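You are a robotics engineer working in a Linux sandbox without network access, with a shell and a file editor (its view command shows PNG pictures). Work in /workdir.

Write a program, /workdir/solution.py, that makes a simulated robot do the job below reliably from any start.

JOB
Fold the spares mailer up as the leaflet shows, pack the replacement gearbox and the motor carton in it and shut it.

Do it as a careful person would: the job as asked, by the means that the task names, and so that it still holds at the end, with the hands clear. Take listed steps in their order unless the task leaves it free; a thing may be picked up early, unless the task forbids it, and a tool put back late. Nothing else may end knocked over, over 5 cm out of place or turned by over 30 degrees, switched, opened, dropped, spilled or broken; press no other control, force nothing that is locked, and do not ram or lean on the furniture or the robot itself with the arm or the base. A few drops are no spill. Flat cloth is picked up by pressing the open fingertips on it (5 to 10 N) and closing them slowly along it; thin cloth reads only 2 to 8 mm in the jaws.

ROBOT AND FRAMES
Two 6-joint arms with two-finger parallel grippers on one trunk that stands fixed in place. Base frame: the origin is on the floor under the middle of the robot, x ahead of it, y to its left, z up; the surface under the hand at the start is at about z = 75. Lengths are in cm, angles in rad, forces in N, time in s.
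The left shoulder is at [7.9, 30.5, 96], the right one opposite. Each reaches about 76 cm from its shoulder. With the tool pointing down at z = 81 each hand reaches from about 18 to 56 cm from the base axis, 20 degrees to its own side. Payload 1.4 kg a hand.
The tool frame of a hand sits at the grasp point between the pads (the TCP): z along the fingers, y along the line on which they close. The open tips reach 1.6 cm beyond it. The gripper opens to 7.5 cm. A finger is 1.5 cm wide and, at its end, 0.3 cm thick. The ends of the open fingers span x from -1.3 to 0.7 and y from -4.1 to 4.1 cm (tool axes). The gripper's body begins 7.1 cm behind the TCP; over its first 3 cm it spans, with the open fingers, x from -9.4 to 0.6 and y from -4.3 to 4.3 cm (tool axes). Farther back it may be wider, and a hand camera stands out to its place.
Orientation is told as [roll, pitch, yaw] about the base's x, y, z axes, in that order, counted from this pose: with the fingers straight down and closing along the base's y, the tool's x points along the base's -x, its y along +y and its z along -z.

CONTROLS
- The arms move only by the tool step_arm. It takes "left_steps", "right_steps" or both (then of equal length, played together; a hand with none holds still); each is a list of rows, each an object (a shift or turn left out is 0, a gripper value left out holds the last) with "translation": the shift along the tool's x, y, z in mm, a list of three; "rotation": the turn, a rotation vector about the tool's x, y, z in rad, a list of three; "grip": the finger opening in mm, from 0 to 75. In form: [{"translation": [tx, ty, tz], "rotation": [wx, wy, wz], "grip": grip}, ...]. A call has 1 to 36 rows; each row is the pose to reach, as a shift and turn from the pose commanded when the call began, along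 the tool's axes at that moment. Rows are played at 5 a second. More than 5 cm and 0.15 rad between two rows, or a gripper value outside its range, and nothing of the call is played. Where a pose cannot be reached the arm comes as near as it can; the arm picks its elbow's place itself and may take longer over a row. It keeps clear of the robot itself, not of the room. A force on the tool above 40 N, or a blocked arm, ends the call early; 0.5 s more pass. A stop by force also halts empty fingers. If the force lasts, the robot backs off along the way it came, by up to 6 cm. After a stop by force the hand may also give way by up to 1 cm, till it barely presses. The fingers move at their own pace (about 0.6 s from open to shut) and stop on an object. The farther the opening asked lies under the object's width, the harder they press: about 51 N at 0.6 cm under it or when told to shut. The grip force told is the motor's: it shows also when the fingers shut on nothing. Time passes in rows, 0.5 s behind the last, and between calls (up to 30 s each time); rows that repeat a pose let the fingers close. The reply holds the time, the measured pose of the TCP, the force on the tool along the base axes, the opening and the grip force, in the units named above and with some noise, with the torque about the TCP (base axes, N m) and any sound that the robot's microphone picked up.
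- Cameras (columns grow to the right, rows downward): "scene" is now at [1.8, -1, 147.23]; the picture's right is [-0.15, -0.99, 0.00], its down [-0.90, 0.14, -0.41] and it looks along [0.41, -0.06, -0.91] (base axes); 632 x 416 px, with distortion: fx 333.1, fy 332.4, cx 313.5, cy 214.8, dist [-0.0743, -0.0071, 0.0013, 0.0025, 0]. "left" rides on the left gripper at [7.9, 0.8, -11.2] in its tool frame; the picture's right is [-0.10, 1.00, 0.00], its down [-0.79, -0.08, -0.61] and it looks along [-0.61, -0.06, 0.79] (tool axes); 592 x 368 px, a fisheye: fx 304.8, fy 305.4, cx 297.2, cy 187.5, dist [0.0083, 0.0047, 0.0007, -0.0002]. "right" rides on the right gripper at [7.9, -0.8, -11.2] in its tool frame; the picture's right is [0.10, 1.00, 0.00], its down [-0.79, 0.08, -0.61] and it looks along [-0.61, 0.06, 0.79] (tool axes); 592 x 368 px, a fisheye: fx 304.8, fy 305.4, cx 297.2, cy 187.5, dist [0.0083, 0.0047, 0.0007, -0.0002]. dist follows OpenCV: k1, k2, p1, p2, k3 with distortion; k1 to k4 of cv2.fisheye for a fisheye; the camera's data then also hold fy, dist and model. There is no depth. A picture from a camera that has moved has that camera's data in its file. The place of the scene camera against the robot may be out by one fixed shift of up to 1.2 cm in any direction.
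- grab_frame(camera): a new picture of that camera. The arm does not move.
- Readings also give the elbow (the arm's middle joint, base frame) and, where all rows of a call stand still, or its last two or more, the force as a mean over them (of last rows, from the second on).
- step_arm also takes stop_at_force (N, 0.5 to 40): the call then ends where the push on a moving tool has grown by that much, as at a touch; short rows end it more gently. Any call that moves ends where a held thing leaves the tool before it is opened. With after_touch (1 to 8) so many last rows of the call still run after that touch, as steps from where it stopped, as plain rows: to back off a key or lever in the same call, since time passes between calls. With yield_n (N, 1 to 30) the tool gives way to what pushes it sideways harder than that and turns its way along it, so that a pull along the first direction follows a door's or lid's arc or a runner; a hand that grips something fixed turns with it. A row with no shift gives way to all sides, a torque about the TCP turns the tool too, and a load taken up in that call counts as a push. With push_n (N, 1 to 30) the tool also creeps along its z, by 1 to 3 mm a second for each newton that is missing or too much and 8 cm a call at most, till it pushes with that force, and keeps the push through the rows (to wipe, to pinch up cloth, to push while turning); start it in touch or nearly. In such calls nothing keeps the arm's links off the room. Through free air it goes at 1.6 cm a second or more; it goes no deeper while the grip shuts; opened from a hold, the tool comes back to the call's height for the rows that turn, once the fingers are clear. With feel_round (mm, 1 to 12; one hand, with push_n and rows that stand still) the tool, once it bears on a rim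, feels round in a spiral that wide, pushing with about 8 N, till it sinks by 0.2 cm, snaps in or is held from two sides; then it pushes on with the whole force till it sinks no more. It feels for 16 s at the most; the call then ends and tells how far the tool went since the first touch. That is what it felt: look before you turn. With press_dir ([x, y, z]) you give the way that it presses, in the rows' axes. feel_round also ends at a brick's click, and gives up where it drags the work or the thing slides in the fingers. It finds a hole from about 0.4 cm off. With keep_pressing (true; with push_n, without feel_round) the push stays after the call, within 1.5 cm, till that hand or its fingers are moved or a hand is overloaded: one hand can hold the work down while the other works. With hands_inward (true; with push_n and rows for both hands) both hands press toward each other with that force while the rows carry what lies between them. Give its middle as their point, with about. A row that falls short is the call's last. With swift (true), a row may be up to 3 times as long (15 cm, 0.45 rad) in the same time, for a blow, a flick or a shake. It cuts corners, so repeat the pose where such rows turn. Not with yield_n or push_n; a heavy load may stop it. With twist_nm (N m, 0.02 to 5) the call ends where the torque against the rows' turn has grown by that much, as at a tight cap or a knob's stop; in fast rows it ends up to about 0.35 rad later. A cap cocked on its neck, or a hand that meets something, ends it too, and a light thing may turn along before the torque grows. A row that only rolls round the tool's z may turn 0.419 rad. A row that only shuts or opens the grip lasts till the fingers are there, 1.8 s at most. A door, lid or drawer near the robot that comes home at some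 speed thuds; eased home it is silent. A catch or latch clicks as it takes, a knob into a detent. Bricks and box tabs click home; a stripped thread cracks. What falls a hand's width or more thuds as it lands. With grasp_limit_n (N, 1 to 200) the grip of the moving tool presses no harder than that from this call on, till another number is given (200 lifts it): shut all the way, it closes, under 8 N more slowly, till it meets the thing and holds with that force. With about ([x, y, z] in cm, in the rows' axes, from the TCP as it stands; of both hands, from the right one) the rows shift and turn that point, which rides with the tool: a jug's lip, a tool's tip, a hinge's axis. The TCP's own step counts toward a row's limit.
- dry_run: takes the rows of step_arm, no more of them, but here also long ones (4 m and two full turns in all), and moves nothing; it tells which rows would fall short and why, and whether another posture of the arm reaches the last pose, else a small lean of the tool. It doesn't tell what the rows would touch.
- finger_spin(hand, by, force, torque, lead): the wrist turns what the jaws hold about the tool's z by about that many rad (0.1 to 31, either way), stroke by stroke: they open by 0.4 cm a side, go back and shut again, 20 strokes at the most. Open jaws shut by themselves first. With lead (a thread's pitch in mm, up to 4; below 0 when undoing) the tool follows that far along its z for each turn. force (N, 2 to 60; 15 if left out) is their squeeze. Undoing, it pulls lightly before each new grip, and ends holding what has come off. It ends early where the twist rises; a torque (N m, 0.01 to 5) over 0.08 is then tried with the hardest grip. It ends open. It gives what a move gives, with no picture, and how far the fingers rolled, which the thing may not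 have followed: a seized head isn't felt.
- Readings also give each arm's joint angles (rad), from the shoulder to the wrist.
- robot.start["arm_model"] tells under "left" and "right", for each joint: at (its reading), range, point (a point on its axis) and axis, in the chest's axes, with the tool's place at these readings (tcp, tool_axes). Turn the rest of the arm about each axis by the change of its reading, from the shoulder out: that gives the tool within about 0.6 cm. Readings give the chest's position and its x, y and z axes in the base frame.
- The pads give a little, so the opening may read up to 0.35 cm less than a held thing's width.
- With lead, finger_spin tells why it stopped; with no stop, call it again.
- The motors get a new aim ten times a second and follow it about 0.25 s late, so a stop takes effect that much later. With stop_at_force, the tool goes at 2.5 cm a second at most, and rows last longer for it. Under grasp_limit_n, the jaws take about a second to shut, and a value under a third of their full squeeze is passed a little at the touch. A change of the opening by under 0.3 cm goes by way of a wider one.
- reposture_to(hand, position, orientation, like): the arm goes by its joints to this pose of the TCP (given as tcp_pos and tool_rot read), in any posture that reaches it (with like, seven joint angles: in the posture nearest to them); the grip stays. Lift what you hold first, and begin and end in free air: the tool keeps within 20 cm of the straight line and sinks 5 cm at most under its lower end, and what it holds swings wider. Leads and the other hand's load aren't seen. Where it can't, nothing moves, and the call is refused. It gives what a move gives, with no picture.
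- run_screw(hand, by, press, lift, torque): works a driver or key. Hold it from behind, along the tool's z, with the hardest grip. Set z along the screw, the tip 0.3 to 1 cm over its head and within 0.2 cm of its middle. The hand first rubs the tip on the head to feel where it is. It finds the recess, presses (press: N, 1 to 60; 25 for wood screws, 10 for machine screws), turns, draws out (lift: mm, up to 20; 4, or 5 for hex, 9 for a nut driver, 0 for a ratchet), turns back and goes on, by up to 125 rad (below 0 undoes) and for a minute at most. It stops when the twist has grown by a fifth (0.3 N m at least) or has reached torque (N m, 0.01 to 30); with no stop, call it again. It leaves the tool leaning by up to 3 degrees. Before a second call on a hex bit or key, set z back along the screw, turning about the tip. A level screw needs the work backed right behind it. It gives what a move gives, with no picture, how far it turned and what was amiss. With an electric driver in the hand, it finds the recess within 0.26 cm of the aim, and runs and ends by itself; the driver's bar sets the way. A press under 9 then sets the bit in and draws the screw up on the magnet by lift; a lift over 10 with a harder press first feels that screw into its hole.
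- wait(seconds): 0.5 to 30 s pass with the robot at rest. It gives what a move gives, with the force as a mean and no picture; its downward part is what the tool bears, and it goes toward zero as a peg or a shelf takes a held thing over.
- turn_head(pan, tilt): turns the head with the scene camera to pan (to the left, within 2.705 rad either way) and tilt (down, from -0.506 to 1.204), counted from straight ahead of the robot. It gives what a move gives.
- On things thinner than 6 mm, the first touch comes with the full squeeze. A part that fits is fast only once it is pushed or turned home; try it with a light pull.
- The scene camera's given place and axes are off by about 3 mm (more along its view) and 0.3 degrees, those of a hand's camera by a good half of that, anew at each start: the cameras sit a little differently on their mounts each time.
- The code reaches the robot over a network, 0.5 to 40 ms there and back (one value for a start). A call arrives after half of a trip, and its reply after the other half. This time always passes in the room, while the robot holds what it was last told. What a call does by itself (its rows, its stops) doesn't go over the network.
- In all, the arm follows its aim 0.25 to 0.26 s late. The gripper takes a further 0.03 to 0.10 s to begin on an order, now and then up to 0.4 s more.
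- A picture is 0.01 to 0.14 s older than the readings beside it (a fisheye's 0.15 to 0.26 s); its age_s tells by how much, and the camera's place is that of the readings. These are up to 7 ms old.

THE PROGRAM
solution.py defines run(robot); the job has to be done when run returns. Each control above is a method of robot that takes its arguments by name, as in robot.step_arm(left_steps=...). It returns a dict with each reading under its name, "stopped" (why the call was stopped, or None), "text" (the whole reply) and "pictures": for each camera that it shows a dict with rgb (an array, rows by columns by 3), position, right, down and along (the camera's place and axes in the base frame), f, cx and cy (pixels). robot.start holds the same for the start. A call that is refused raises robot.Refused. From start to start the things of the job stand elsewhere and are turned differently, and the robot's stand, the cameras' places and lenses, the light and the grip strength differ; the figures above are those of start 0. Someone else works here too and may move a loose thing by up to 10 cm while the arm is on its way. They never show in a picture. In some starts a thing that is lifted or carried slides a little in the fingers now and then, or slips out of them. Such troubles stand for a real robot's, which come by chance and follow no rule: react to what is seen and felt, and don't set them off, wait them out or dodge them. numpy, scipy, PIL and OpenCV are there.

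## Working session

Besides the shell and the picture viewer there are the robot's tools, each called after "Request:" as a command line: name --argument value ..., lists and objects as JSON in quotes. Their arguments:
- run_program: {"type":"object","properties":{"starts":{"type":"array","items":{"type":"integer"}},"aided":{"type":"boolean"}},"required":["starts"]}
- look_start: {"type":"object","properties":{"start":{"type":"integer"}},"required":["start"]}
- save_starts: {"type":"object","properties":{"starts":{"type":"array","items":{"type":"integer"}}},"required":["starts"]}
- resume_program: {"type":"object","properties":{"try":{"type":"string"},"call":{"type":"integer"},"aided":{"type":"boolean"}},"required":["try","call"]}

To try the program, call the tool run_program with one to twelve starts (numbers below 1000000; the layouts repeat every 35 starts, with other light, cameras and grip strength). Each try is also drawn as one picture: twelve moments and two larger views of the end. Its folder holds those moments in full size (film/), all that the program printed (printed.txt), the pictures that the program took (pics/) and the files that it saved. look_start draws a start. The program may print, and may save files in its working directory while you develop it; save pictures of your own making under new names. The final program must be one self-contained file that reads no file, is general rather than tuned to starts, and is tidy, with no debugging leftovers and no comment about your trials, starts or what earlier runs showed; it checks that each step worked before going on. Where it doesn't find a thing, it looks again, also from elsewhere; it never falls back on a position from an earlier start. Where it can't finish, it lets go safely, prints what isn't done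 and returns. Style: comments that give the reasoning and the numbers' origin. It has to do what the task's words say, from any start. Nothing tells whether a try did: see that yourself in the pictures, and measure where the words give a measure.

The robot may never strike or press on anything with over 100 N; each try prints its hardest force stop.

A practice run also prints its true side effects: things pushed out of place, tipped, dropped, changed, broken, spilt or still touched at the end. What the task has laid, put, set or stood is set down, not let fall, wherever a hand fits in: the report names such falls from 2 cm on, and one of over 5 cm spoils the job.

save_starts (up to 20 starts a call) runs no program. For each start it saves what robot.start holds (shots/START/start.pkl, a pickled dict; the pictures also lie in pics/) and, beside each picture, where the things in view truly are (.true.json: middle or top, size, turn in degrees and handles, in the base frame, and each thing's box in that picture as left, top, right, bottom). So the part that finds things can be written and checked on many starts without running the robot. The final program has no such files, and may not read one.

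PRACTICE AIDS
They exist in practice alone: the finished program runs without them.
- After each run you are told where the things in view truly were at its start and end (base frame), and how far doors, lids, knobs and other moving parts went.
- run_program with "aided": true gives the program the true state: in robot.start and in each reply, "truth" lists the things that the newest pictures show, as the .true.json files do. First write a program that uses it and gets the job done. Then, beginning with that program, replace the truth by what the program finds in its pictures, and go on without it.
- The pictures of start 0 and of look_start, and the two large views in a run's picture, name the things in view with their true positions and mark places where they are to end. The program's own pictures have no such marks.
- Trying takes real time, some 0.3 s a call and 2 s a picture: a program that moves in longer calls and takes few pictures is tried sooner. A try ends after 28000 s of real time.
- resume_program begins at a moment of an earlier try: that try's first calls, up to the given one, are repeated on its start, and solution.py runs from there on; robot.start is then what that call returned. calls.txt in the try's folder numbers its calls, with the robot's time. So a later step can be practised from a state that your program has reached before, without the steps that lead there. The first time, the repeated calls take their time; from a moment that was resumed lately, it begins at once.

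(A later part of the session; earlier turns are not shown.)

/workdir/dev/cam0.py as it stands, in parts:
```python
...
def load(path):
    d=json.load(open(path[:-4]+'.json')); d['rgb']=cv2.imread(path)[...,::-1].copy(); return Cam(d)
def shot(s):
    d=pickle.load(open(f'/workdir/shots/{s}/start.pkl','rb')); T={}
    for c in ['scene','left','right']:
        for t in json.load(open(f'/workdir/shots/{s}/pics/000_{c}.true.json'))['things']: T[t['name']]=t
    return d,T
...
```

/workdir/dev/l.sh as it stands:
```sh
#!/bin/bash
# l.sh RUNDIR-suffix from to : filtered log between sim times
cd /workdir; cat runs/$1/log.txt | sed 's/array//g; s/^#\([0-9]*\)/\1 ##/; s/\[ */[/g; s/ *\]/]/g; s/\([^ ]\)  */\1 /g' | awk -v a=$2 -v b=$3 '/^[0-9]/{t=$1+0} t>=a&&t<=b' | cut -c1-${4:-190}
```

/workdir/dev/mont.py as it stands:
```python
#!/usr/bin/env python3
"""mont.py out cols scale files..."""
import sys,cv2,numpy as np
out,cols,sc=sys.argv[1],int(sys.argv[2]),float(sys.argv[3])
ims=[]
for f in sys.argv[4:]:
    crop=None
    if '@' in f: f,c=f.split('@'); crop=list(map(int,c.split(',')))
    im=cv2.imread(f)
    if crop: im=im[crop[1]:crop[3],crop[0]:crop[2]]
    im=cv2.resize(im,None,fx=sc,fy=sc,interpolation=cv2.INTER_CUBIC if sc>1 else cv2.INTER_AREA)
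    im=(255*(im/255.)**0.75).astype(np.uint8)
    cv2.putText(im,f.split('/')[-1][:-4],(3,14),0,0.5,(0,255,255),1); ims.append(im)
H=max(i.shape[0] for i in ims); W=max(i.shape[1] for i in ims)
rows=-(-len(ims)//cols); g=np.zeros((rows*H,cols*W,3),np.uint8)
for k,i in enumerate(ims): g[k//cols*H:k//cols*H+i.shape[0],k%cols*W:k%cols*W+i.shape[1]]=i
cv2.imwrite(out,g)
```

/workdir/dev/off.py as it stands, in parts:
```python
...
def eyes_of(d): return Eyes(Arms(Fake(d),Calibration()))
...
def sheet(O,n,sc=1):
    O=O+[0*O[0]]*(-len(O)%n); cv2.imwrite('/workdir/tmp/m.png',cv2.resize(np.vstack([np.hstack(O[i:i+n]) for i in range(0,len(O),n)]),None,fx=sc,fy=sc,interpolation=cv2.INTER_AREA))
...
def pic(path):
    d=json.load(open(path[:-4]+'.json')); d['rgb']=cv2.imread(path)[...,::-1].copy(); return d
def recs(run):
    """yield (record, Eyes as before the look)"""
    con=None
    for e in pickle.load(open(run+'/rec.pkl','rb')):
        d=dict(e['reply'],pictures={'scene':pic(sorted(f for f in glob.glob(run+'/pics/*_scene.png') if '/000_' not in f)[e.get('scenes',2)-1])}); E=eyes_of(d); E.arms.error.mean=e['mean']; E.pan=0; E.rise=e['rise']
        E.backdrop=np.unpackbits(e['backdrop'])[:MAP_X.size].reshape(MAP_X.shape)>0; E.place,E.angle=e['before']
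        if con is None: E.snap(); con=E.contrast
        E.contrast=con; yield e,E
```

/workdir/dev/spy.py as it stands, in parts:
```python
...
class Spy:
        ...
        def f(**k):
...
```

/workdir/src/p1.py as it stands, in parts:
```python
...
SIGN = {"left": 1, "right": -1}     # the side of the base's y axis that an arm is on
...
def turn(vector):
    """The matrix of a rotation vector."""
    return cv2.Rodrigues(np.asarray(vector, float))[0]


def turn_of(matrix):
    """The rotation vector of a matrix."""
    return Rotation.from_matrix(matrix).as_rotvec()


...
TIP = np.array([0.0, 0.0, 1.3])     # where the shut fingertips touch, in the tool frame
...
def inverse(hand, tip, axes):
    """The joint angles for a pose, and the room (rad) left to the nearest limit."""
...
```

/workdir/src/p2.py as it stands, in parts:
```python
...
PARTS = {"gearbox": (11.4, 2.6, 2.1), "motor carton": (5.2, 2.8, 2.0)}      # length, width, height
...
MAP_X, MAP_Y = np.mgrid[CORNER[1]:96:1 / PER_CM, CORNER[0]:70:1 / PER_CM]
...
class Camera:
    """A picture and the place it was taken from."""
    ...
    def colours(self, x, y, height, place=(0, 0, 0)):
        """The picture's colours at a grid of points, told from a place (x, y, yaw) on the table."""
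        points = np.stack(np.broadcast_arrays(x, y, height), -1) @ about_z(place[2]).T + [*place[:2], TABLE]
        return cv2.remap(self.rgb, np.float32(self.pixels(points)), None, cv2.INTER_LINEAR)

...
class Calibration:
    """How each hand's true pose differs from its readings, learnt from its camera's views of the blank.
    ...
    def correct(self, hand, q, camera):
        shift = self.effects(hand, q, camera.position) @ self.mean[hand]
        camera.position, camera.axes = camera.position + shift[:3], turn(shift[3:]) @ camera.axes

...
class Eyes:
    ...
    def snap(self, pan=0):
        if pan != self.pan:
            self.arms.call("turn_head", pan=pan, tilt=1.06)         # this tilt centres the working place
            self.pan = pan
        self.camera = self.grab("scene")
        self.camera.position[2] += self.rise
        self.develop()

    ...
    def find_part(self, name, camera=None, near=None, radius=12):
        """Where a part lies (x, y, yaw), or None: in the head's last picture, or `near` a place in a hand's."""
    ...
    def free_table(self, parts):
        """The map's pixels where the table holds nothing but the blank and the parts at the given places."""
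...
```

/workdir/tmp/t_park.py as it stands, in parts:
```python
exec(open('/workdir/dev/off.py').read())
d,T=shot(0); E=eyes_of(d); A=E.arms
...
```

```bash
cd /workdir && dev/l.sh 054_start10 400 490 170; echo; dev/l.sh 054_start18 450 497 170
```

```text
414 wing+27: L[20. 3.1 13.]F[0 0 0]w0.00 | LID=2
414 look call 241 pic 45 cost 1 at [44.2 -0.4] 269 err [1.9 -0.] -0.3 lw:98(165)
414 ## call 241 pack('gearbox',) M[42.3, -0.4, 75.2] -91.0 t0 F=87 B=80 LID=2 lfe=89 lbe=90 lw=165 lo=90 lt=80 li=99 rfe=89 rbe=90 rw=93 ro=90 rt=80 ri=99
416 hold+20: R[3.5 5. 3.5]F[0 0 -12]w0.25 | 
417 let_go+4: R[3.1 4.9 3.8]F[0 0 0]w0.25 | 
418 let_go+5: R[3.1 4.9 3.8]F[0 0 0]w3.54 | 
422 let_go+6: R[17.9 3.6 10.9]F[1 0 1]w0.00 | lw=99
425 pack+5>park: L[36. 16. 26.9]F[0 1 1]w0.00 R[35.8 14.4 26.9]F[0 1 1]w0.00 | 
425 look call 247 pic 46 cost 1 at [44.1 -0.1] 269 err [2. 0.1] -0.2 
   offset gearbox pic 46 None 
   offset gearbox pic 46 None 
   find gearbox head pic 47 [60.2 42.2 24.] ([57.2, 41.5, 76.0], -157.0)
428 pick+9: L[41.5 -12.7 8.1]F[0 0 -1]w6.51 | 
   find gearbox hand pic 48 [60. 41.8 21.] ([57.2, 41.5, 76.0], -157.0)
430 pick+19: L[42.3 -15. 0.8]F[0 0 -1]w6.51 | 
432 pick+21: L[42.1 -15.1 0.9]F[0 0 -1]w2.53 | 
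433 pick+22>carry: L[41.6 -13.5 3.8]F[0 0 1]w2.53 | 
439 pack+26>carry: L[-0.1 2.5 8.]F[0 0 0]w2.53 | 
   @ replacement gearbox [39.6, 0.5, 83.4] 90.0 8 box(0.7,2.5,8.4)
   offset gearbox pic 49 0.5 box(0.7,2.5,8.4)
441 pack+33>carry: L[-1.5 0.5 3.]F[-1 1 -5]w2.53 | M[42.2, -0.2, 75.3] -91.0 t2
   ! 442.5 call 257 ['the left forearm leant on something, up to 4 N']
442 pack+40: L[-1.6 0.5 2.9]F[0 1 -5]w3.01 | 
443 pack+41: L[-0.9 1.6 3.6]F[1 1 0]w3.01 | M[42.2, -0.2, 75.1] -92.0 t0
446 pack+42: L[20. 4.9 10.9]F[0 0 0]w0.00 | 
449 pack+43>park: L[35.8 15.7 26.9]F[0 0 1]w0.00 R[36.1 14.2 27.]F[0 0 0]w0.00 | 
   @ replacement gearbox [41.5, -1.0, 76.3] 93.0 0 box(-0.8,0.7,1.3)
449 look call 261 pic 50 cost 1 at [44.2 -0.1] 268 err [2. 0.1] 0.1 
   offset gearbox pic 50 -0.7 box(-0.8,0.7,1.3)
449 look call 262 pic 51 cost 1 at [44.2 -0.1] 268 err [2. 0.1] -0.0 
449 ## call 262 pack('motor carton',) M[42.2, -0.2, 75.1] -92.0 t0 F=87 B=80 lfe=89 lbe=90 lw=99 lo=90 lt=80 li=99 rfe=89 rbe=90 rw=93 ro=90 rt=80 ri=99
   offset motor carton pic 51 None 
   offset motor carton pic 51 None 
   find motor carton head pic 52 [64.5 -23. 105.] ([62.4, -22.6, 76.0], 107.0)
454 pick+9: R[19.7 -19.1 8.]F[0 1 0]w6.51 | 
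   find motor carton hand pic 53 [64.5 -22.5 108.] ([62.4, -22.6, 76.0], 107.0)
456 pick+19: R[21.8 -21. 1.2]F[0 0 -1]w6.51 | 
457 pick+21: R[21.7 -21.1 1.2]F[0 -1 -2]w2.83 | 
458 pick+22>carry: R[20.6 -19.9 3.8]F[0 0 1]w2.81 | 
465 pack+26>carry: R[-0. -2.7 8.2]F[0 0 -1]w2.78 | 
467 pack+33>carry: R[-0.3 -3.1 1.9]F[-1 -1 -3]w2.78 | 
468 pack+40: R[-0.3 -3.1 2.]F[-1 -1 -3]w3.29 | 
469 pack+41: R[0.3 -2.4 2.9]F[1 1 2]w3.29 | 
472 pack+42: R[19.9 4.9 11.]F[0 0 1]w0.00 | 
476 pack+43>park: L[35.5 16.4 26.9]F[0 0 1]w0.00 R[36.3 13.8 26.9]F[0 1 1]w0.00 | 
   @ replacement gearbox [39.6, -1.0, 76.3] 98.0 0 box(-0.8,2.6,1.3)
   @ motor carton [44.6, 0.2, 76.3] -97.0 0 box(0.4,-2.4,1.3)
476 look call 275 pic 54 cost 1 at [44.1 -0.1] 269 err [1.9 0.1] -0.3 
   offset motor carton pic 54 0.6 box(0.4,-2.4,1.3)
476 look call 276 pic 55 cost 1 at [44.1 -0.1] 269 err [1.9 0.1] -0.3 
476 ## call 276 pack('gearbox',) M[42.2, -0.2, 75.1] -91.0 t0 F=87 B=80 lfe=89 lbe=90 lw=99 lo=90 lt=80 li=99 rfe=89 rbe=90 rw=93 ro=90 rt=80 ri=99
   offset gearbox pic 55 -2.4 box(-0.8,2.6,1.3)
   offset gearbox pic 55 -2.4 box(-0.8,2.6,1.3)
481 pack+36: R[2.4 2.5 8.1]F[0 0 0]w0.00 | 
482 pack+37: R[1.4 0.4 2.9]F[-1 1 -6]w4.21 | 
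   ! 483.5 call 279 ['the right forearm leant on something, up to 5 N']
484 pack+38: R[1.1 0.3 2.8]F[0 1 -5]w0.00 | LID=-1
   ! FAILED carry+5 the part isn't in the fingers
   ! 484.4 call 280 ['the right forearm leant on something, up to 4 N']
484 withdraw+3: L[35.7 15.8 26.9]F[0 0 0]w0.00 R[0.8 -0.2 3.3]F[0 0 -1]w0.00 | M[42.2, -0.1, 75.4] -91.0 t3
485 withdraw+13: L[35.7 15.8 26.9]F[0 0 0]w0.00 | 
487 withdraw+12: R[3.6 -0.5 8.8]F[0 0 1]w0.00 | M[42.2, -0.1, 75.1] -91.0 t0
489 withdraw+13: R[3.7 -0.8 22.9]F[0 0 1]w0.00 | 

451 hold+20: L[3.5 5. 3.7]F[0 0 -12]w0.24 | 
452 let_go+4: L[3.2 4.9 4.]F[0 0 -1]w0.24 | 
453 let_go+5: L[3.2 4.9 4.]F[0 0 0]w3.53 | 
457 let_go+6: L[17.8 4.2 10.9]F[1 0 1]w0.00 | rw=98
459 pack+5>park: L[32.6 15.2 26.8]F[0 1 1]w0.00 R[39. 14. 26.8]F[0 1 2]w0.00 | 
459 look call 275 pic 53 cost 2 at [43.8 2.9] -91 err [1.1 1.] 0.2 
   offset gearbox pic 53 None 
   offset gearbox pic 53 None 
   find gearbox head pic 54 [40.2 43. 0.] ([38.9, 41.8, 76.0], -179.0)
463 pick+9: L[40. 7. 8.]F[0 0 -1]w6.54 | 
   find gearbox hand pic 55 [40.8 43.2 0.] ([38.9, 41.8, 76.0], -179.0)
466 pick+19: L[40.2 4. 1.]F[1 -2 -5]w6.54 | 
467 pick+21: L[40.5 3.7 1.]F[0 -2 -5]w2.52 | 
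468 pick+22>carry: L[40.3 5.2 4.]F[0 1 2]w2.52 | 
474 pack+26>carry: L[-0. 2.3 8.]F[0 0 0]w2.52 | 
   @ replacement gearbox [40.3, 2.7, 83.3] 90.0 8 box(0.8,2.4,8.3)
   offset gearbox pic 56 1.0 box(0.8,2.4,8.3)
   ! 475.5 call 284 ['the left forearm leant on something, up to 5 N']
476 pack+33>carry: L[-2.5 0.2 3.4]F[-1 1 -6]w2.52 | M[42.7, 1.9, 75.6] -90.0 t4 LID=5 rw=86
   ! 476.6 call 285 ['the left forearm leant on something, up to 5 N']
477 pack+40: L[-2.4 0.1 3.3]F[-1 1 -6]w3.01 | M[42.8, 1.8, 75.3] -91.0 t2 LID=2
   ! 477.5 call 286 ['the left forearm leant on something, up to 5 N']
478 pack+41: L[-1.9 1.1 3.9]F[1 1 0]w3.01 | 
480 pack+42: L[20. 4.9 10.9]F[0 0 1]w0.00 | M[42.7, 1.8, 75.1] -91.0 t0
483 pack+43>park: L[32.8 15.2 26.9]F[0 1 1]w0.00 R[39. 14. 26.9]F[0 1 1]w0.00 | 
   @ replacement gearbox [42.7, 0.4, 76.3] 90.0 0 box(-1.4,-0.0,1.3)
483 look call 289 pic 57 cost 3 at [43.8 2.6] -91 err [1.1 0.8] 0.2 rw:91(84)
   offset gearbox pic 57 -1.2 box(-1.4,-0.0,1.3)
   ! FAILED pack+46 the gearbox doesn't lie right in the box
484 withdraw+3: L[33.1 15.2 26.9]F[0 0 0]w0.00 R[38.6 13.9 26.9]F[0 0 0]w0.00 | 
485 withdraw+13: L[33.1 15.2 26.9]F[0 0 0]w0.00 | 
486 withdraw+13: R[38.6 13.9 26.9]F[0 0 0]w0.00 | 
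487 withdraw+14>park: L[33.1 15.2 26.9]F[0 1 1]w0.00 R[38.8 14. 26.9]F[0 1 1]w0.00 | 
487 look call 294 pic 58 cost 2 at [43.8 2.6] -91 err [1.1 0.8] 0.4 
   offset gearbox pic 58 -1.2 box(-1.4,-0.0,1.3)
   offset gearbox pic 58 -1.2 box(-1.4,-0.0,1.3)
492 pack+36: R[1.2 2.3 8.3]F[0 0 -1]w0.00 | 
   ! 494.0 call 296 ['the right forearm leant on something, up to 5 N']
494 pack+37: R[0. 0.1 3.1]F[-1 1 -5]w4.20 | M[42.8, 1.8, 75.3] -90.0 t2
   ! 495.1 call 297 ['the right forearm leant on something, up to 6 N']
495 pack+38: R[-0.3 0.1 3.1]F[0 1 -5]w0.00 | 
   ! FAILED carry+5 the part isn't in the fingers
   ! 496.2 call 298 ['the right forearm leant on something, up to 5 N']
496 withdraw+3: L[33.1 15.1 26.9]F[0 0 0]w0.00 R[-0.3 -0.4 3.6]F[0 0 -2]w0.00 | M[42.9, 1.9, 75.5] -90.0 t5
497 withdraw+13: L[33.1 15.1 26.9]F[0 0 0]w0.00 | 
```

```bash
cd /workdir && dev/l.sh 054_start12 0 40 170 | grep -v calibrate; dev/l.sh 054_start12 440 480 170; echo; dev/l.sh 054_start23 60 130 170
```

```text
0 ## call 0 survey M[37.8, -5.9, 75.1] -80.0 t0
3 survey+1>park: L[36.1 10.9 27.]F[0 0 0]w0.00 R[35.9 11. 27.]F[0 0 0]w0.00 | 
   @ replacement gearbox [28.2, 34.2, 76.0] -94.0 0 
   @ motor carton [24.6, -21.1, 76.0] -100.0 0 
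   find_rack [45.8 -49.5]
16 look call 14 pic 8 cost 6 at [39. -5.2] 280 err [1.2 0.7] 0.1 
16 look call 15 pic 9 cost 6 at [39. -5.2] 280 err [1.2 0.7] 0.1 
16 ## call 15 square_up M[37.8, -5.9, 75.1] -80.0 t0
16 look call 16 pic 10 cost 6 at [39. -5.2] 280 err [1.2 0.7] 0.1 
   find gearbox head pic 11 [29. 35.8 84.] ([28.2, 34.2, 76.0], -94.0)
   find motor carton head pic 12 [25.8 -20.8 273.] ([24.6, -21.1, 76.0], -100.0)
21 slide_blank+26: L[8.1 -8.2 0.4]F[0 0 -8]w0.00 R[6.3 5.8 0.5]F[-1 0 -9]w0.00 | 
26 slide_blank+27: L[15. 0.5 0.4]F[0 4 -8]w0.00 R[3.4 -6.1 0.5]F[-2 -4 -9]w0.00 | M[40.3, -1.0, 75.1] -27.0 t0
27 slide_blank+29: L[15.1 0.4 5.1]F[0 0 1]w0.00 R[3.5 -6. 5.1]F[0 0 1]w0.00 | 
29 slide_blank+30>park: L[42.4 2.6 26.8]F[0 1 1]w0.00 R[28.5 15.2 26.9]F[0 0 1]w0.00 | 
29 look call 26 pic 13 cost 5 at [41.5 -0.2] 334 err [1.3 0.8] 0.6 
34 slide_blank+26: L[16.2 2. 0.4]F[0 0 -8]w0.00 R[8. -2.2 0.5]F[0 0 -9]w0.00 | 
37 slide_blank+27: L[13.3 9.3 0.3]F[-3 3 -8]w0.00 R[5.9 -5.4 0.5]F[-3 -3 -9]w0.00 | M[40.2, -0.5, 75.2] -9.0 t0
39 slide_blank+29: L[13.5 9.4 5.1]F[-1 0 1]w0.00 R[5.9 -5.2 5.2]F[0 0 1]w0.00 | 
446 pack+26>carry: L[-0. 2.5 8.]F[0 0 0]w2.50 | 
   @ replacement gearbox [39.4, -0.6, 83.4] 90.0 9 box(0.3,2.5,8.4)
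   offset gearbox pic 49 0.3 box(0.3,2.5,8.4)
448 pack+33>carry: L[-0.4 2.2 1.4]F[0 0 -1]w2.50 | M[41.9, -0.9, 75.3] -90.0 t2
449 pack+40: L[-0.4 2.2 1.4]F[0 0 -1]w3.01 | M[42.1, -1.0, 75.1] -88.0 t0
450 pack+41: L[-0.3 2.4 3.]F[0 0 2]w3.01 | 
453 pack+42: L[20. 4.8 10.8]F[0 0 1]w0.00 | 
456 pack+43>park: L[36. 14. 26.8]F[0 1 1]w0.00 R[35.8 14. 26.9]F[0 0 1]w0.00 | 
   @ replacement gearbox [39.6, -0.9, 76.3] 94.0 0 box(0.1,2.4,1.3)
456 look call 271 pic 50 cost 1 at [43.2 -0.1] 272 err [1.2 0.8] 0.2 
   offset gearbox pic 50 0.0 box(0.1,2.4,1.3)
456 look call 272 pic 51 cost 1 at [43.2 -0.2] 272 err [1.2 0.7] 0.2 
456 ## call 272 pack('motor carton',) M[42.0, -0.9, 75.1] -88.0 t0 F=87 B=80 LID=-3 lfe=89 lbe=90 lw=90 lo=90 lt=80 li=99 rfe=89 rbe=90 rw=94 ro=90 rt=80 ri=99
   offset motor carton pic 51 None 
   offset motor carton pic 51 None 
   find motor carton head pic 52 [25.8 -20.8 273.] ([24.6, -21.1, 76.0], -100.0)
461 pick+9: R[23. 18.1 8.1]F[-1 0 -2]w6.53 | 
   find motor carton hand pic 53 [26.8 -16. 78.] ([24.6, -21.1, 76.0], -100.0)
463 pick+8: R[18.2 17.7 22.7]F[0 0 2]w6.53 | 
465 pick+9: R[18.1 17.6 8.1]F[0 0 -2]w6.53 | 
   find motor carton hand pic 54 [26. -20.2 264.] ([24.6, -21.1, 76.0], -100.0)
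467 pick+9: R[22.4 18.2 8.]F[0 0 -1]w6.53 | 
   find motor carton hand pic 55 [26.8 -16. 78.] ([24.6, -21.1, 76.0], -100.0)
468 pick+8: R[18.1 17.8 22.8]F[0 0 1]w6.53 | 
470 pick+9: R[18. 17.7 8.1]F[0 0 -1]w6.53 | 
   find motor carton hand pic 56 [26. -20.2 261.] ([24.6, -21.1, 76.0], -100.0)
   ! FAILED pick+18 the motor carton shows in a new place at each look
471 withdraw+3: L[36.5 12.7 26.8]F[0 0 0]w0.00 R[18. 17.8 8.]F[0 0 0]w6.53 | 
472 withdraw+13: L[36.5 12.7 26.8]F[0 0 0]w0.00 | 
474 withdraw+12: R[20.7 18.5 14.4]F[0 0 2]w7.49 | 
475 withdraw+13: R[20.5 18.5 23.1]F[0 0 1]w7.49 | 
479 withdraw+14>park: L[36.6 12.7 26.9]F[0 1 1]w0.00 R[35.1 15.7 26.8]F[0 0 1]w0.00 | 
479 look call 301 pic 57 cost 1 at [43.2 -0.2] 272 err [1.2 0.7] 0.2 
   offset motor carton pic 57 None 
   offset motor carton pic 57 None 
   find motor carton head pic 58 [25.8 -20.8 273.] ([24.6, -21.1, 76.0], -100.0)

64 slide_blank+26: L[4.2 -0.1 0.9]F[-2 1 -12]w0.00 R[4. -22.1 0.6]F[0 0 -10]w0.00 | 
69 slide_blank+27: L[18.7 -9. 1.]F[3 -2 -10]w0.00 R[3.6 -10.9 0.7]F[-2 5 -10]w0.00 | M[31.1, -3.6, 75.1] -156.0 t0
71 slide_blank+29: L[18.6 -9.1 5.8]F[1 0 1]w0.00 R[3.7 -11. 5.3]F[0 0 3]w0.00 | 
74 slide_blank+30>park: L[48.1 16.9 26.7]F[0 1 3]w0.00 R[18.7 -11.2 26.9]F[0 0 0]w0.00 | 
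74 look call 78 pic 22 cost 1 at [31.6 -3.1] 204 err [0.5 0.4] -0.0 
78 slide_blank+26: L[8. -2.2 0.8]F[0 1 -11]w0.00 R[16.2 1.7 0.6]F[0 0 -11]w0.00 | 
82 slide_blank+27: L[7.1 -10.9 1.]F[-1 -5 -12]w0.00 R[12.7 2.1 0.7]F[-4 0 -11]w0.00 | M[34.0, -0.8, 75.2] -172.0 t0
83 slide_blank+29: L[7.3 -10.7 5.7]F[0 0 1]w0.00 R[12.7 2.3 5.7]F[0 0 0]w0.00 | 
86 slide_blank+30>park: L[36.7 -13.9 27.]F[0 1 1]w0.00 R[29.2 15.6 26.9]F[-1 0 1]w0.00 | 
86 look call 83 pic 23 cost 2 at [34.5 -0.3] 189 err [0.6 0.5] -0.3 
89 slide_blank+26: L[8. -4.2 0.9]F[-1 0 -11]w0.00 R[16.1 3.8 0.7]F[-1 0 -11]w0.00 | 
92 slide_blank+27: L[7.8 -6.4 1.]F[-2 -5 -12]w0.00 R[15.5 3.6 0.7]F[-4 -1 -11]w0.00 | M[34.8, -0.4, 75.1] -174.0 t0
93 slide_blank+29: L[7.6 -6.4 5.9]F[0 0 0]w0.00 R[15.7 3.8 5.4]F[0 0 2]w0.00 | 
96 slide_blank+30>park: L[36.6 -0.1 26.7]F[0 0 1]w0.00 R[34.5 10.7 26.5]F[-1 2 4]w0.00 | 
96 look call 88 pic 24 cost 1 at [35.3 0.] 186 err [0.5 0.4] -0.1 
100 slide_blank+26: L[8.2 -4.2 1.]F[-1 0 -11]w0.00 R[16.1 3.9 0.7]F[-1 0 -11]w0.00 | 
102 slide_blank+27: L[8.1 -5. 1.]F[-2 -5 -12]w0.00 R[15.8 3.8 0.7]F[-4 -1 -11]w0.00 | 
103 slide_blank+29: L[8. -4.8 5.9]F[0 0 1]w0.00 R[15.9 3.5 5.4]F[0 0 2]w0.00 | 
106 slide_blank+30>park: L[36.5 2.6 26.9]F[0 0 1]w0.00 R[34.9 10. 27.]F[0 0 0]w0.00 | 
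106 look call 93 pic 25 cost 1 at [35.6 0.1] 185 err [0.5 0.4] 0.2 
110 slide_blank+26: L[8.2 -4.4 1.]F[-1 0 -11]w0.00 R[16. 3.8 0.7]F[-1 0 -11]w0.00 | 
112 slide_blank+27: L[8.1 -4.8 1.1]F[-2 -5 -12]w0.00 R[15.8 3.8 0.7]F[-4 -2 -11]w0.00 | 
113 slide_blank+29: L[8. -4.6 5.6]F[1 0 2]w0.00 R[15.9 3.7 5.4]F[0 0 2]w0.00 | 
116 slide_blank+30>park: L[36.1 3.1 26.6]F[0 2 3]w0.00 R[35.2 9.7 27.]F[0 0 0]w0.00 | 
116 look call 98 pic 26 cost 1 at [35.7 0.1] 185 err [0.6 0.4] -0.0 
120 slide_blank+26: L[8.1 -4.1 1.]F[-1 0 -11]w0.00 R[16.2 4. 0.7]F[-1 0 -11]w0.00 | 
121 slide_blank+27: L[8. -4.5 1.]F[-2 -5 -12]w0.00 R[16. 3.9 0.7]F[-4 -1 -11]w0.00 | M[35.2, -0.3, 75.1] -175.0 t0
123 slide_blank+29: L[7.8 -4.2 5.7]F[1 0 1]w0.00 R[16.1 4. 5.5]F[0 0 1]w0.00 | 
125 slide_blank+30>park: L[36.5 3.4 27.1]F[0 0 0]w0.00 R[35.5 9.6 26.9]F[0 0 1]w0.00 | 
125 look call 103 pic 27 cost 1 at [35.8 0.1] 185 err [0.5 0.4] 0.6 
129 slide_blank+26: L[8. -4.2 1.]F[0 0 -11]w0.00 R[16.2 3.9 0.7]F[-1 0 -11]w0.00 | 
```

```bash
cd /workdir && ls runs/054_start18/pics/*.png | sed -n 57,62p; ls runs/054_start18/film; grep -n "roll\b\|def pack" -A0 tmp/src_v6/p3.py | head; grep -n "def pack" -A32 tmp/src_v6/p3.py; for s in 3 7 21 26 32 33; do echo == $s; dev/l.sh 054_start$s 400 560 150 | grep -E "pack\+(33|40|41)|@|offset" | grep -v None; done
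```

```text
runs/054_start18/pics/308_scene.png
runs/054_start18/pics/310_left.png
runs/054_start18/pics/315_scene.png
runs/054_start18/pics/321_scene.png
runs/054_start18/pics/326_scene.png
runs/054_start18/pics/335_scene.png
00_0s.png
01_16s.png
02_52s.png
03_95s.png
04_146s.png
05_209s.png
06_296s.png
07_336s.png
08_391s.png
09_449s.png
10_504s.png
11_536s.png
225:            """The inner fingertip on the inner wall, 4 cm from the roll."""
--
315:        options = [(abs(roll) + cost + 30 * (SIGN[hand] * place[1] < 0), hand, roll, lean, flip)
316:                   for hand in HANDS for roll in range(-33, 34, 3) for flip in (0, np.pi)
--
319:        for cost, hand, roll, lean, flip in sorted(options):
--
322:            axes = Rotation.from_euler("ZXY", [place[2] + flip, np.radians(roll), -np.radians(lean)]).as_matrix()
323:            grasp = Pose([place[0], place[1], TABLE + 0.5 + 1.2 * abs(sind(roll))], axes @ TOOL_DOWN, 6.5)
--
380:    def pack(self, name, v, back):
381-        hand, out = self.pick(name, self.locate(name), self.eyes.place)
382-        w = self.side(hand)
383-        down = w(0, v, 0.9, out, back, 0, 90)
384-        self.move({hand: self.arms.sweep(hand, w(22, 8, 10, out, back, 0, 90)) + [w(0, 8, 10, out, back, 0, 90), w(0, v + 1, 8.5, out, back, 0, 90)]}); note('over')
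385-        self.move({hand: [w(0, v, 3.5, out, back, 0, 90), down]}, 8, settle=1); note('in')
386-        self.move({hand: down.gripping(3.5)}, settle=1); note('open')
387-        self.move({hand: [w(0, v, 3.5, out, back, 3.5, 90), w(0, v + 1, 8.5, out, back, 3.5, 90), w(0, 8, 10, out, back, 3.5, 90), w(22, 6, 12, out, 10, 0, 45)]}); note('out')
388-
389-    def lower_lid(self):
390-        rear = self.lid_hand()
391-        fore = OTHER[rear]
392-        a, b, angle = self.side(rear), self.side(fore), self.eyes.angle
393-        toward = lambda rise: cosd(rise) * b.u + sind(rise) * UP
394-        start, rest = 180 - angle["lid"] - angle["back wall"], angle["tuck flap"]
395-
396-        def astride(rise, bend, forward=0.0, down=0.0, wall=89):
397-            ridge = a(4.65, 0, 0.13).tip + 5.88 * toward(180 - wall) + 8.97 * toward(rise)
398-            near = ridge - 2 * toward(rise) + 0.13 * toward(rise + 90)
399-            far = ridge + 3.3 * toward(rise - bend) + 0.13 * toward(rise - bend + 90)
400-            out = np.degrees(np.arctan2((far - near)[2], (far - near) @ b.u))
401-            span, out = np.linalg.norm(far - near), max(out, 10)
402-            return Pose(near + span / 2 * toward(out), a.lean(out, 8), span, forward * b.u - down * UP)
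403-        first = astride(start, rest, 0, 0, angle["back wall"])
404-        stop = b(4.9, 0, 3, 55, 10)
405-        self.move({fore: [b(14, 0, 8, 55, 10), stop.shifted(2 * b.u)], rear: [first.backed(8), first.backed(4)]})
406-        self.move({fore: stop, rear: first}, 6); note('astride')
407-        way = [(start - 10, rest + 10, 2, 2.5), (75, rest + 15, 2, 3), (60, rest + 15, 1, 3), (45, rest + 12, 0, 3), (26, rest, 0, 3)]
408-        self.move({rear: [astride(*row) for row in way], fore: [stop.pushing(-b.u)] * 2 + [stop, stop.shifted(3 * b.u), stop.shifted(7 * b.u)]}, 7, settle=2); note('down')
409-        self.move({rear: [astride(45, rest), astride(62, rest).backed(2), a(12, 0, 12, 60, 8, 7)], fore: [b(13, 0, 5, 50, 10), b(14, 0, 14, 30, 10)]}, 10); note('off')
410-
411-    def shut(self):
412-        rear = self.lid_hand()
== 3
   @ replacement gearbox [40.2, 0.6, 83.4] 90.0 9 box(0.7,2.4,8.4)
   offset gearbox pic 56 0.5 box(0.7,2.4,8.4)
474 pack+33>carry: L[-0.6 2.2 1.4]F[0 0 -1]w2.51 | 
474 pack+40: L[-0.6 2.2 1.4]F[0 0 -1]w3.01 | 
475 pack+41: L[-0.2 2.6 3.]F[0 0 1]w3.01 | 
   @ replacement gearbox [40.0, 0.4, 76.3] 94.0 0 box(0.4,2.3,1.3)
   offset gearbox pic 57 0.5 box(0.4,2.3,1.3)
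498 pack+33>carry: R[0.1 -2.7 1.5]F[-1 -1 -2]w2.71 | 
499 pack+40: R[-0.1 -3. 1.7]F[-1 0 -2]w3.22 | 
500 pack+41: R[0.4 -2.4 3.1]F[0 1 1]w3.22 | 
   @ motor carton [44.8, -0.1, 76.3] -92.0 0 box(-0.2,-2.3,1.3)
   offset motor carton pic 61 -0.1 box(-0.2,-2.3,1.3)
   offset gearbox pic 62 0.5 box(0.4,2.7,1.3)
   @ replacement gearbox [41.9, -0.1, 76.3] 91.0 0 box(0.4,2.7,1.3)
   @ motor carton [46.8, -0.9, 76.3] -95.0 0 box(-0.2,-2.2,1.3)
   @ replacement gearbox [41.8, 3.2, 76.7] 5.0 2 box(0.4,2.7,1.7)
   @ motor carton [41.4, -1.8, 76.5] 179.0 2 box(-0.2,-2.3,1.5)
== 7
   @ replacement gearbox [39.7, 2.9, 83.6] 91.0 8 box(0.3,2.7,8.6)
   offset gearbox pic 53 0.3 box(0.3,2.7,8.6)
447 pack+33>carry: L[-1.5 0.7 2.9]F[-1 1 -5]w2.51 | M[42.5, 2.7, 75.3] -90.0 t2
448 pack+40: L[-1.4 0.6 2.8]F[-1 1 -5]w3.00 | M[42.5, 2.7, 75.1] -90.0 t0 LID=-4
449 pack+41: L[-0.6 1.7 3.5]F[1 1 0]w3.00 | 
   @ replacement gearbox [41.8, 1.9, 76.3] 91.0 0 box(-0.8,0.7,1.3)
   offset gearbox pic 54 -0.7 box(-0.8,0.7,1.3)
472 pack+33>carry: R[-0.1 -3.1 1.7]F[0 0 -2]w2.70 | 
473 pack+40: R[-0.1 -3. 1.7]F[0 0 -2]w3.19 | M[43.1, 2.7, 75.1] -90.0 t0
474 pack+41: R[0.3 -2.7 3.]F[0 1 2]w3.19 | 
   @ replacement gearbox [40.8, 2.0, 76.3] 91.0 0 box(-0.7,2.3,1.3)
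   @ motor carton [44.9, 2.5, 76.3] 88.0 0 box(-0.2,-1.8,1.3)
   offset motor carton pic 58 -0.3 box(-0.2,-1.8,1.3)
   offset gearbox pic 59 -1.0 box(-0.7,2.3,1.3)
   @ replacement gearbox [43.3, 1.1, 76.3] 87.0 0 box(-0.8,2.3,1.3)
   @ motor carton [47.5, 1.4, 76.3] 84.0 0 box(-0.1,-1.8,1.3)
   @ replacement gearbox [41.0, 3.6, 76.7] 4.0 2 box(-0.7,2.3,1.7)
   @ motor carton [41.7, -0.5, 76.6] 2.0 2 box(-0.2,-1.8,1.6)
== 21
   @ replacement gearbox [40.4, 3.2, 83.9] -90.0 9 box(0.2,2.5,8.9)
   offset gearbox pic 55 0.3 box(0.2,2.5,8.9)
456 pack+33>carry: L[-1.4 0.8 2.6]F[-1 1 -5]w2.52 | 
457 pack+40: L[-1.4 0.7 2.5]F[-1 1 -4]w3.01 | 
458 pack+41: L[-0.6 1.9 3.3]F[1 1 1]w3.01 | 
   @ replacement gearbox [41.9, 2.2, 76.3] -89.0 0 box(-0.9,1.1,1.3)
   offset gearbox pic 56 -1.0 box(-0.9,1.1,1.3)
481 pack+33>carry: R[0.1 -2.8 1.4]F[-1 0 -1]w2.72 | 
482 pack+40: R[-0. -3. 1.5]F[0 0 -1]w3.21 | 
483 pack+41: R[0.3 -2.6 2.9]F[0 1 2]w3.21 | 
   @ replacement gearbox [41.1, 2.4, 76.3] -92.0 0 box(-0.8,2.1,1.3)
   @ motor carton [45.4, 2.7, 76.3] 86.0 0 box(-0.3,-2.2,1.3)
   offset motor carton pic 60 -0.5 box(-0.3,-2.2,1.3)
   offset gearbox pic 61 -1.0 box(-0.8,2.1,1.3)
   @ replacement gearbox [43.3, 1.6, 76.4] -95.0 0 box(-0.8,2.0,1.4)
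   @ motor carton [47.7, 1.6, 76.3] 82.0 0 box(-0.4,-2.3,1.3)
   @ replacement gearbox [41.1, 3.2, 76.6] -177.0 2 box(-0.9,2.0,1.6)
   @ motor carton [41.7, -1.1, 76.5] 0.0 2 box(-0.5,-2.3,1.5)
   @ replacement gearbox [40.9, 4.2, 76.3] -178.0 0 box(-0.9,1.9,1.3)
   @ motor carton [41.4, 0.0, 76.3] 1.0 0 box(-0.4,-2.3,1.3)
== 26
   @ replacement gearbox [40.0, -0.5, 83.4] 90.0 9 box(0.2,2.2,8.4)
   offset gearbox pic 51 0.0 box(0.2,2.2,8.4)
441 pack+33>carry: L[-1.2 0.6 2.9]F[0 1 -4]w2.51 | M[42.4, -0.6, 75.3] -91.0 t2
442 pack+40: L[-1.2 0.6 2.8]F[0 1 -4]w3.01 | 
443 pack+41: L[-0.5 1.7 3.5]F[1 1 1]w3.01 | M[42.4, -0.6, 75.2] -91.0 t0
   @ replacement gearbox [41.2, -1.4, 76.3] 97.0 0 box(-0.8,1.2,1.3)
   offset gearbox pic 52 -0.7 box(-0.8,1.2,1.3)
466 pack+33>carry: R[0.1 -2.8 1.3]F[0 0 -1]w2.70 | 
467 pack+40: R[-0.1 -2.9 1.5]F[0 0 -1]w3.22 | 
468 pack+41: R[0.2 -2.5 2.9]F[1 1 2]w3.22 | 
   @ replacement gearbox [40.4, -1.3, 76.3] 96.0 0 box(-0.7,2.3,1.3)
   @ motor carton [44.8, -0.8, 76.3] 89.0 0 box(-0.2,-2.1,1.3)
   offset motor carton pic 56 -0.4 box(-0.2,-2.1,1.3)
   offset gearbox pic 57 -1.0 box(-0.7,2.3,1.3)
   @ replacement gearbox [42.9, -2.2, 76.3] 93.0 0 box(-0.8,2.4,1.3)
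   @ motor carton [47.3, -1.9, 76.3] 85.0 0 box(-0.2,-2.0,1.3)
   @ replacement gearbox [40.8, 2.1, 76.8] 9.0 2 box(-0.8,2.2,1.8)
   @ motor carton [41.5, -2.2, 76.6] 2.0 2 box(-0.3,-2.1,1.6)
   @ replacement gearbox [40.4, 3.0, 76.3] 8.0 0 box(-0.8,2.3,1.3)
   @ motor carton [41.0, -1.3, 76.3] 1.0 0 box(-0.2,-2.0,1.3)
== 32
   @ replacement gearbox [39.8, 1.2, 83.2] 91.0 8 box(0.0,2.7,8.2)
   offset gearbox pic 56 0.0 box(0.0,2.7,8.2)
463 pack+33>carry: L[-0.3 2.3 1.5]F[0 0 -1]w2.51 | 
464 pack+40: L[-0.3 2.2 1.5]F[0 0 -1]w3.02 | M[41.9, 1.3, 75.1] -89.0 t0
465 pack+41: L[-0. 2.7 2.9]F[0 0 2]w3.02 | 
   @ replacement gearbox [39.5, 1.3, 76.3] 95.0 0 box(0.0,2.4,1.3)
   offset gearbox pic 57 0.0 box(0.0,2.4,1.3)
487 pack+33>carry: R[-0. -2.8 1.4]F[-1 -1 -1]w2.70 | 
488 pack+40: R[-0.1 -2.9 1.4]F[0 -1 -1]w3.21 | 
490 pack+41: R[0.1 -2.5 3.]F[0 1 2]w3.21 | 
   @ motor carton [44.6, 1.2, 76.3] 88.0 0 box(-0.1,-2.4,1.3)
   offset motor carton pic 61 -0.2 box(-0.1,-2.4,1.3)
   offset gearbox pic 62 0.0 box(0.0,2.5,1.3)
   @ replacement gearbox [42.0, 0.5, 76.3] 92.0 0 box(0.1,2.5,1.3)
   @ motor carton [46.9, 0.1, 76.3] 84.0 0 box(-0.1,-2.4,1.3)
   @ replacement gearbox [41.5, 2.9, 76.7] 8.0 2 box(0.0,2.5,1.7)
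   @ motor carton [41.6, -2.0, 76.6] 0.0 2 box(-0.1,-2.4,1.6)
   @ replacement gearbox [41.3, 3.6, 76.3] 6.0 0 box(0.0,2.3,1.3)
   @ motor carton [41.3, -1.3, 76.3] -2.0 0 box(-0.0,-2.6,1.3)
== 33
   @ replacement gearbox [39.6, 1.4, 83.2] -88.0 9 box(0.3,2.7,8.2)
   offset gearbox pic 58 0.5 box(0.3,2.7,8.2)
483 pack+33>carry: L[-0.7 2.1 1.4]F[0 0 -1]w2.52 | 
484 pack+40: L[-0.7 2. 1.3]F[0 0 -1]w3.00 | 
485 pack+41: L[-0.3 2.3 3.]F[0 0 2]w3.00 | 
   @ replacement gearbox [39.7, 1.1, 76.3] -86.0 0 box(-0.1,2.3,1.3)
   offset gearbox pic 59 0.0 box(-0.1,2.3,1.3)
508 pack+33>carry: R[-0. -2.7 1.4]F[0 -1 -1]w2.71 | 
509 pack+40: R[-0.1 -2.8 1.4]F[0 0 -1]w3.21 | 
510 pack+41: R[0.1 -2.6 3.]F[1 1 2]w3.21 | 
   @ motor carton [44.4, 0.9, 76.3] 87.0 0 box(-0.4,-2.3,1.3)
   offset motor carton pic 63 -0.5 box(-0.4,-2.3,1.3)
   offset gearbox pic 64 -0.2 box(-0.2,2.3,1.3)
   @ replacement gearbox [41.9, 0.5, 76.3] -89.0 0 box(-0.1,2.3,1.3)
   @ motor carton [46.5, 0.0, 76.3] 83.0 0 box(-0.4,-2.3,1.3)
   @ replacement gearbox [41.4, 1.8, 76.7] -174.0 2 box(-0.1,2.2,1.7)
   @ motor carton [41.3, -2.7, 76.5] -1.0 2 box(-0.4,-2.3,1.5)
```

```bash
cd /workdir && grep -n "self.pack" tmp/src_v6/p3.py; P=($(ls runs/054_start18/pics/*.png | grep -v /000_)); Q=($(ls runs/054_start12/pics/*.png | grep -v /000_));  R=($(ls runs/054_start10/pics/*.png | grep -v /000_)); dev/mont.py tmp/a.png 2 2.5 ${P[55]}@200,60,440,260 ${R[54]}@200,60,440,260; dev/mont.py tmp/b.png 2 1 ${Q[52]} ${Q[53]}; python3 -c "
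import cv2,numpy as np
a,b=cv2.imread('tmp/a.png'),cv2.imread('tmp/b.png'); b=cv2.resize(b,(a.shape[1],b.shape[0])); cv2.imwrite('tmp/m.png',np.vstack([a,b]))"
```

```text
560:        self.pack("gearbox", 1.6, -2); self.park(); look()
561:        self.pack("motor carton", -1.9, 12); look()
```

View /workdir/tmp/m.png

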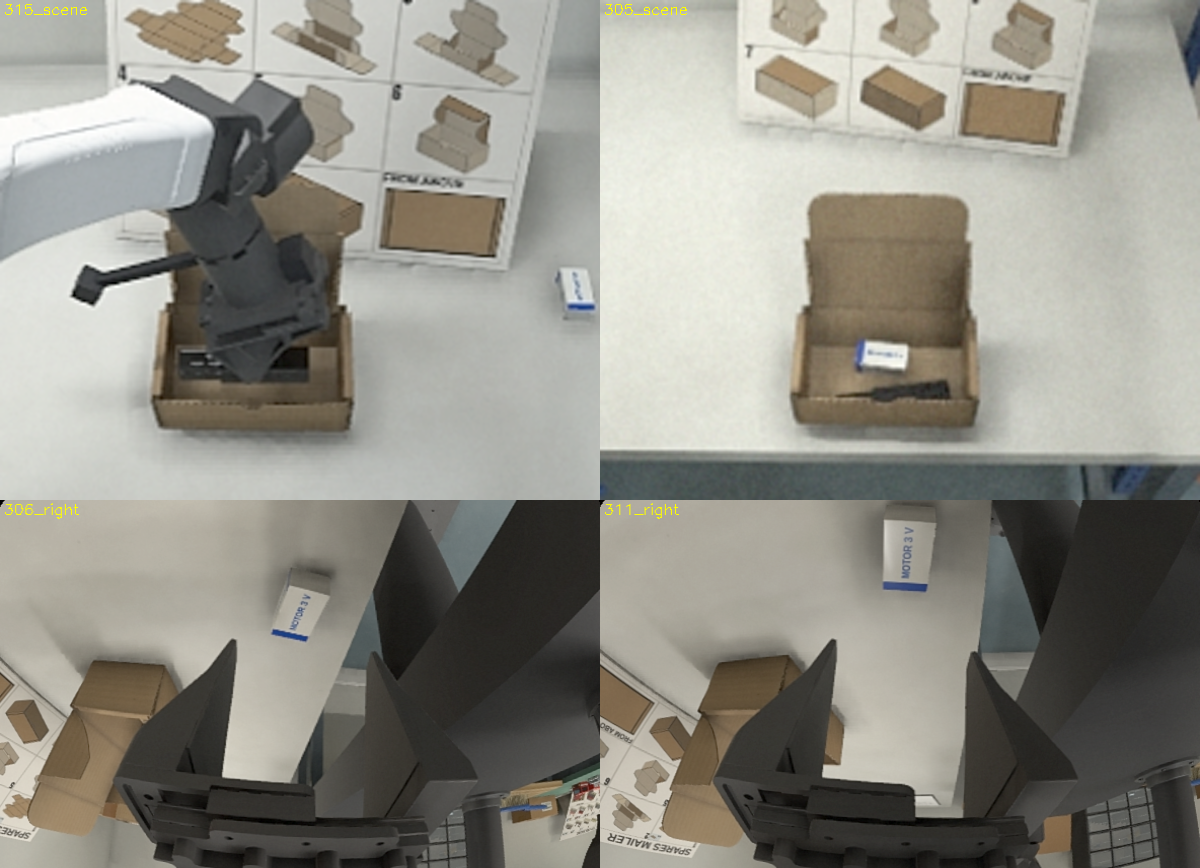

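```bash
cd /workdir && python3 - <<'E'
s=open('dev/off.py').read()
s=s.replace("        if con is None: E.snap(); con=E.contrast\n","        con=e.get('contrast',con)\n        if con is None: E.snap(); con=E.contrast\n")
s+='''
_M=np.array([[.10,1,0],[-.79,.08,-.61],[-.61,.06,.79]]).T; _M={'right':turn(turn_of(_M)),'left':turn(turn_of(_M*[[-1,1,1],[1,-1,-1],[1,1,1]]))}
def pics(run): return sorted((f for f in glob.glob(run+'/pics/*.png') if '/000_' not in f),key=lambda f:int(f.split('/')[-1].split('_')[0]))
def handcam(f,mean):
    h=f[:-4].split('_')[-1]; C=Calibration(); C.mean=mean; c=Camera(pic(f)); ax=c.axes@_M[h].T; tip=c.position+ax@(TIP-[7.9,.8*SIGN[h],-11.2]); C.correct(h,inverse(h,tip,ax)[0],c); return c
'''
open('dev/off.py','w').write(s)
E
cat > tmp/t_free.py <<'E'
exec(open('/workdir/dev/off.py').read())
O=[]
for run in sorted(glob.glob('runs/05[34]_*')):
    out=[]
    for k,(e,E) in enumerate(recs(run)):
        if k>5: break
        E.place,E.angle=e['place'],e['angle']; E.snap()
        parts={n:E.find_part(n) for n in PARTS}
        if any(v is None for v in parts.values()) or max(E.angle.values())>3: continue
        free=E.free_table(parts); depth = MAP_X[free[:, abs(MAP_Y[0]) < 10].mean(1) > 0.7, 0]; out.append((float(depth[0]),float(depth[-1])))
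        if run.endswith('054_start23') and k in (2,4):
            im=np.uint8(E.rgb[...,::-1].clip(0,255)).copy(); im[~free]=im[~free]*[.6,.6,1]; O.append(im[::-1,::-1])
    print(run,sorted(set(out)))
sheet(O,2)
E
python3 tmp/t_free.py
```

```text
runs/053_start0 [(20.75, 63.25), (21.0, 63.25)]
runs/053_start10 [(36.0, 79.75), (36.0, 80.5), (37.25, 79.75), (37.25, 80.25)]
runs/053_start13 [(20.0, 59.5), (20.5, 59.5)]
runs/053_start14 [(29.5, 73.75), (31.25, 73.75)]
runs/053_start18 [(20.75, 59.5)]
runs/053_start22 [(29.75, 76.25), (30.25, 76.0)]
runs/053_start23 [(20.5, 62.0)]
runs/053_start26 [(21.5, 64.0)]
runs/053_start27 [(19.5, 63.0), (19.75, 63.0), (20.0, 62.75), (20.0, 63.0), (20.0, 63.25)]
runs/053_start33 [(25.25, 68.0), (26.5, 68.0)]
runs/053_start4 [(34.5, 81.75), (35.0, 81.75), (36.25, 81.5)]
runs/053_start7 [(21.5, 66.25), (21.75, 66.25)]
runs/054_start10 [(35.75, 80.0), (36.0, 80.0), (37.25, 79.75)]
runs/054_start12 [(21.75, 65.75), (21.75, 66.25)]
runs/054_start18 [(20.75, 59.5), (21.75, 59.5)]
runs/054_start21 [(26.25, 70.0), (26.5, 69.75), (26.5, 70.0)]
runs/054_start23 [(19.5, 62.0), (20.5, 62.0), (20.5, 62.25)]
runs/054_start26 [(21.5, 64.0), (21.5, 64.25), (21.5, 64.5)]
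runs/054_start3 [(33.25, 76.5)]
runs/054_start32 [(25.25, 72.5), (25.75, 72.25)]
runs/054_start33 [(25.5, 68.0), (26.5, 68.0), (26.75, 68.0)]
runs/054_start7 [(21.5, 66.25), (21.75, 66.25)]
```

View /workdir/tmp/m.png

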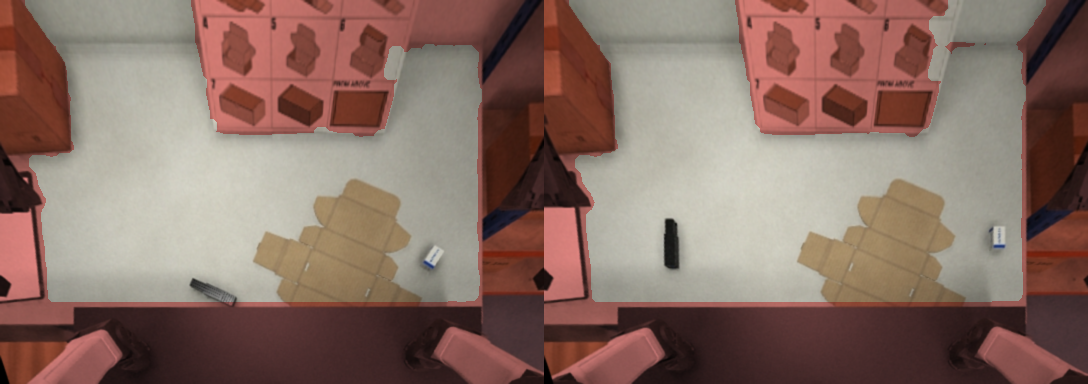

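```bash
cd /workdir && cat > tmp/mkset.py <<'E'
exec(open('/workdir/dev/off.py').read())
S=[]
for run in sorted(glob.glob('runs/05[4-9]_*')+glob.glob('runs/06*')):
    if not glob.glob(run+'/rec.pkl'): continue
    R=pickle.load(open(run+'/rec.pkl','rb')); P=pics(run)
    if R[0]['true'][0] is None: continue
    off=(R[0]['place']-R[0]['true'][0])[:2]
    for l in open(run+'/log.txt'):
        m=re.match(r'\s+find (.*) (hand|head) pic (\d+) (.*?) (\(\[.*)',l)
        if m and m[2]=='hand':
            c,y=eval(m[5]); S.append((run,m[1],P[int(m[3])-1],R[-1]['mean'],np.array([*(c[:2]+off),np.radians(y)])))
pickle.dump(S,open('tmp/handset.pkl','wb')); print(len(S))
O=[]
x,y=np.mgrid[-6:6:.05,-4:4:.05]
for run,n,f,mean,p in S:
    if n!='gearbox': O.append(np.uint8(handcam(f,mean).colours(x,y,2.0,p))[...,::-1])
O=O[:4]+O[15:]
O=O[:14]
for s in range(0,35,5):
    d,T=shot(s); E=eyes_of(d); E.pan=0; E.snap(); p=E.find_part('motor carton')
    if p is not None: O.append(np.uint8(E.camera.colours(x,y,2.0,p))[...,::-1])
sheet(O,7)
E
python3 tmp/mkset.py
```

```text
47
```

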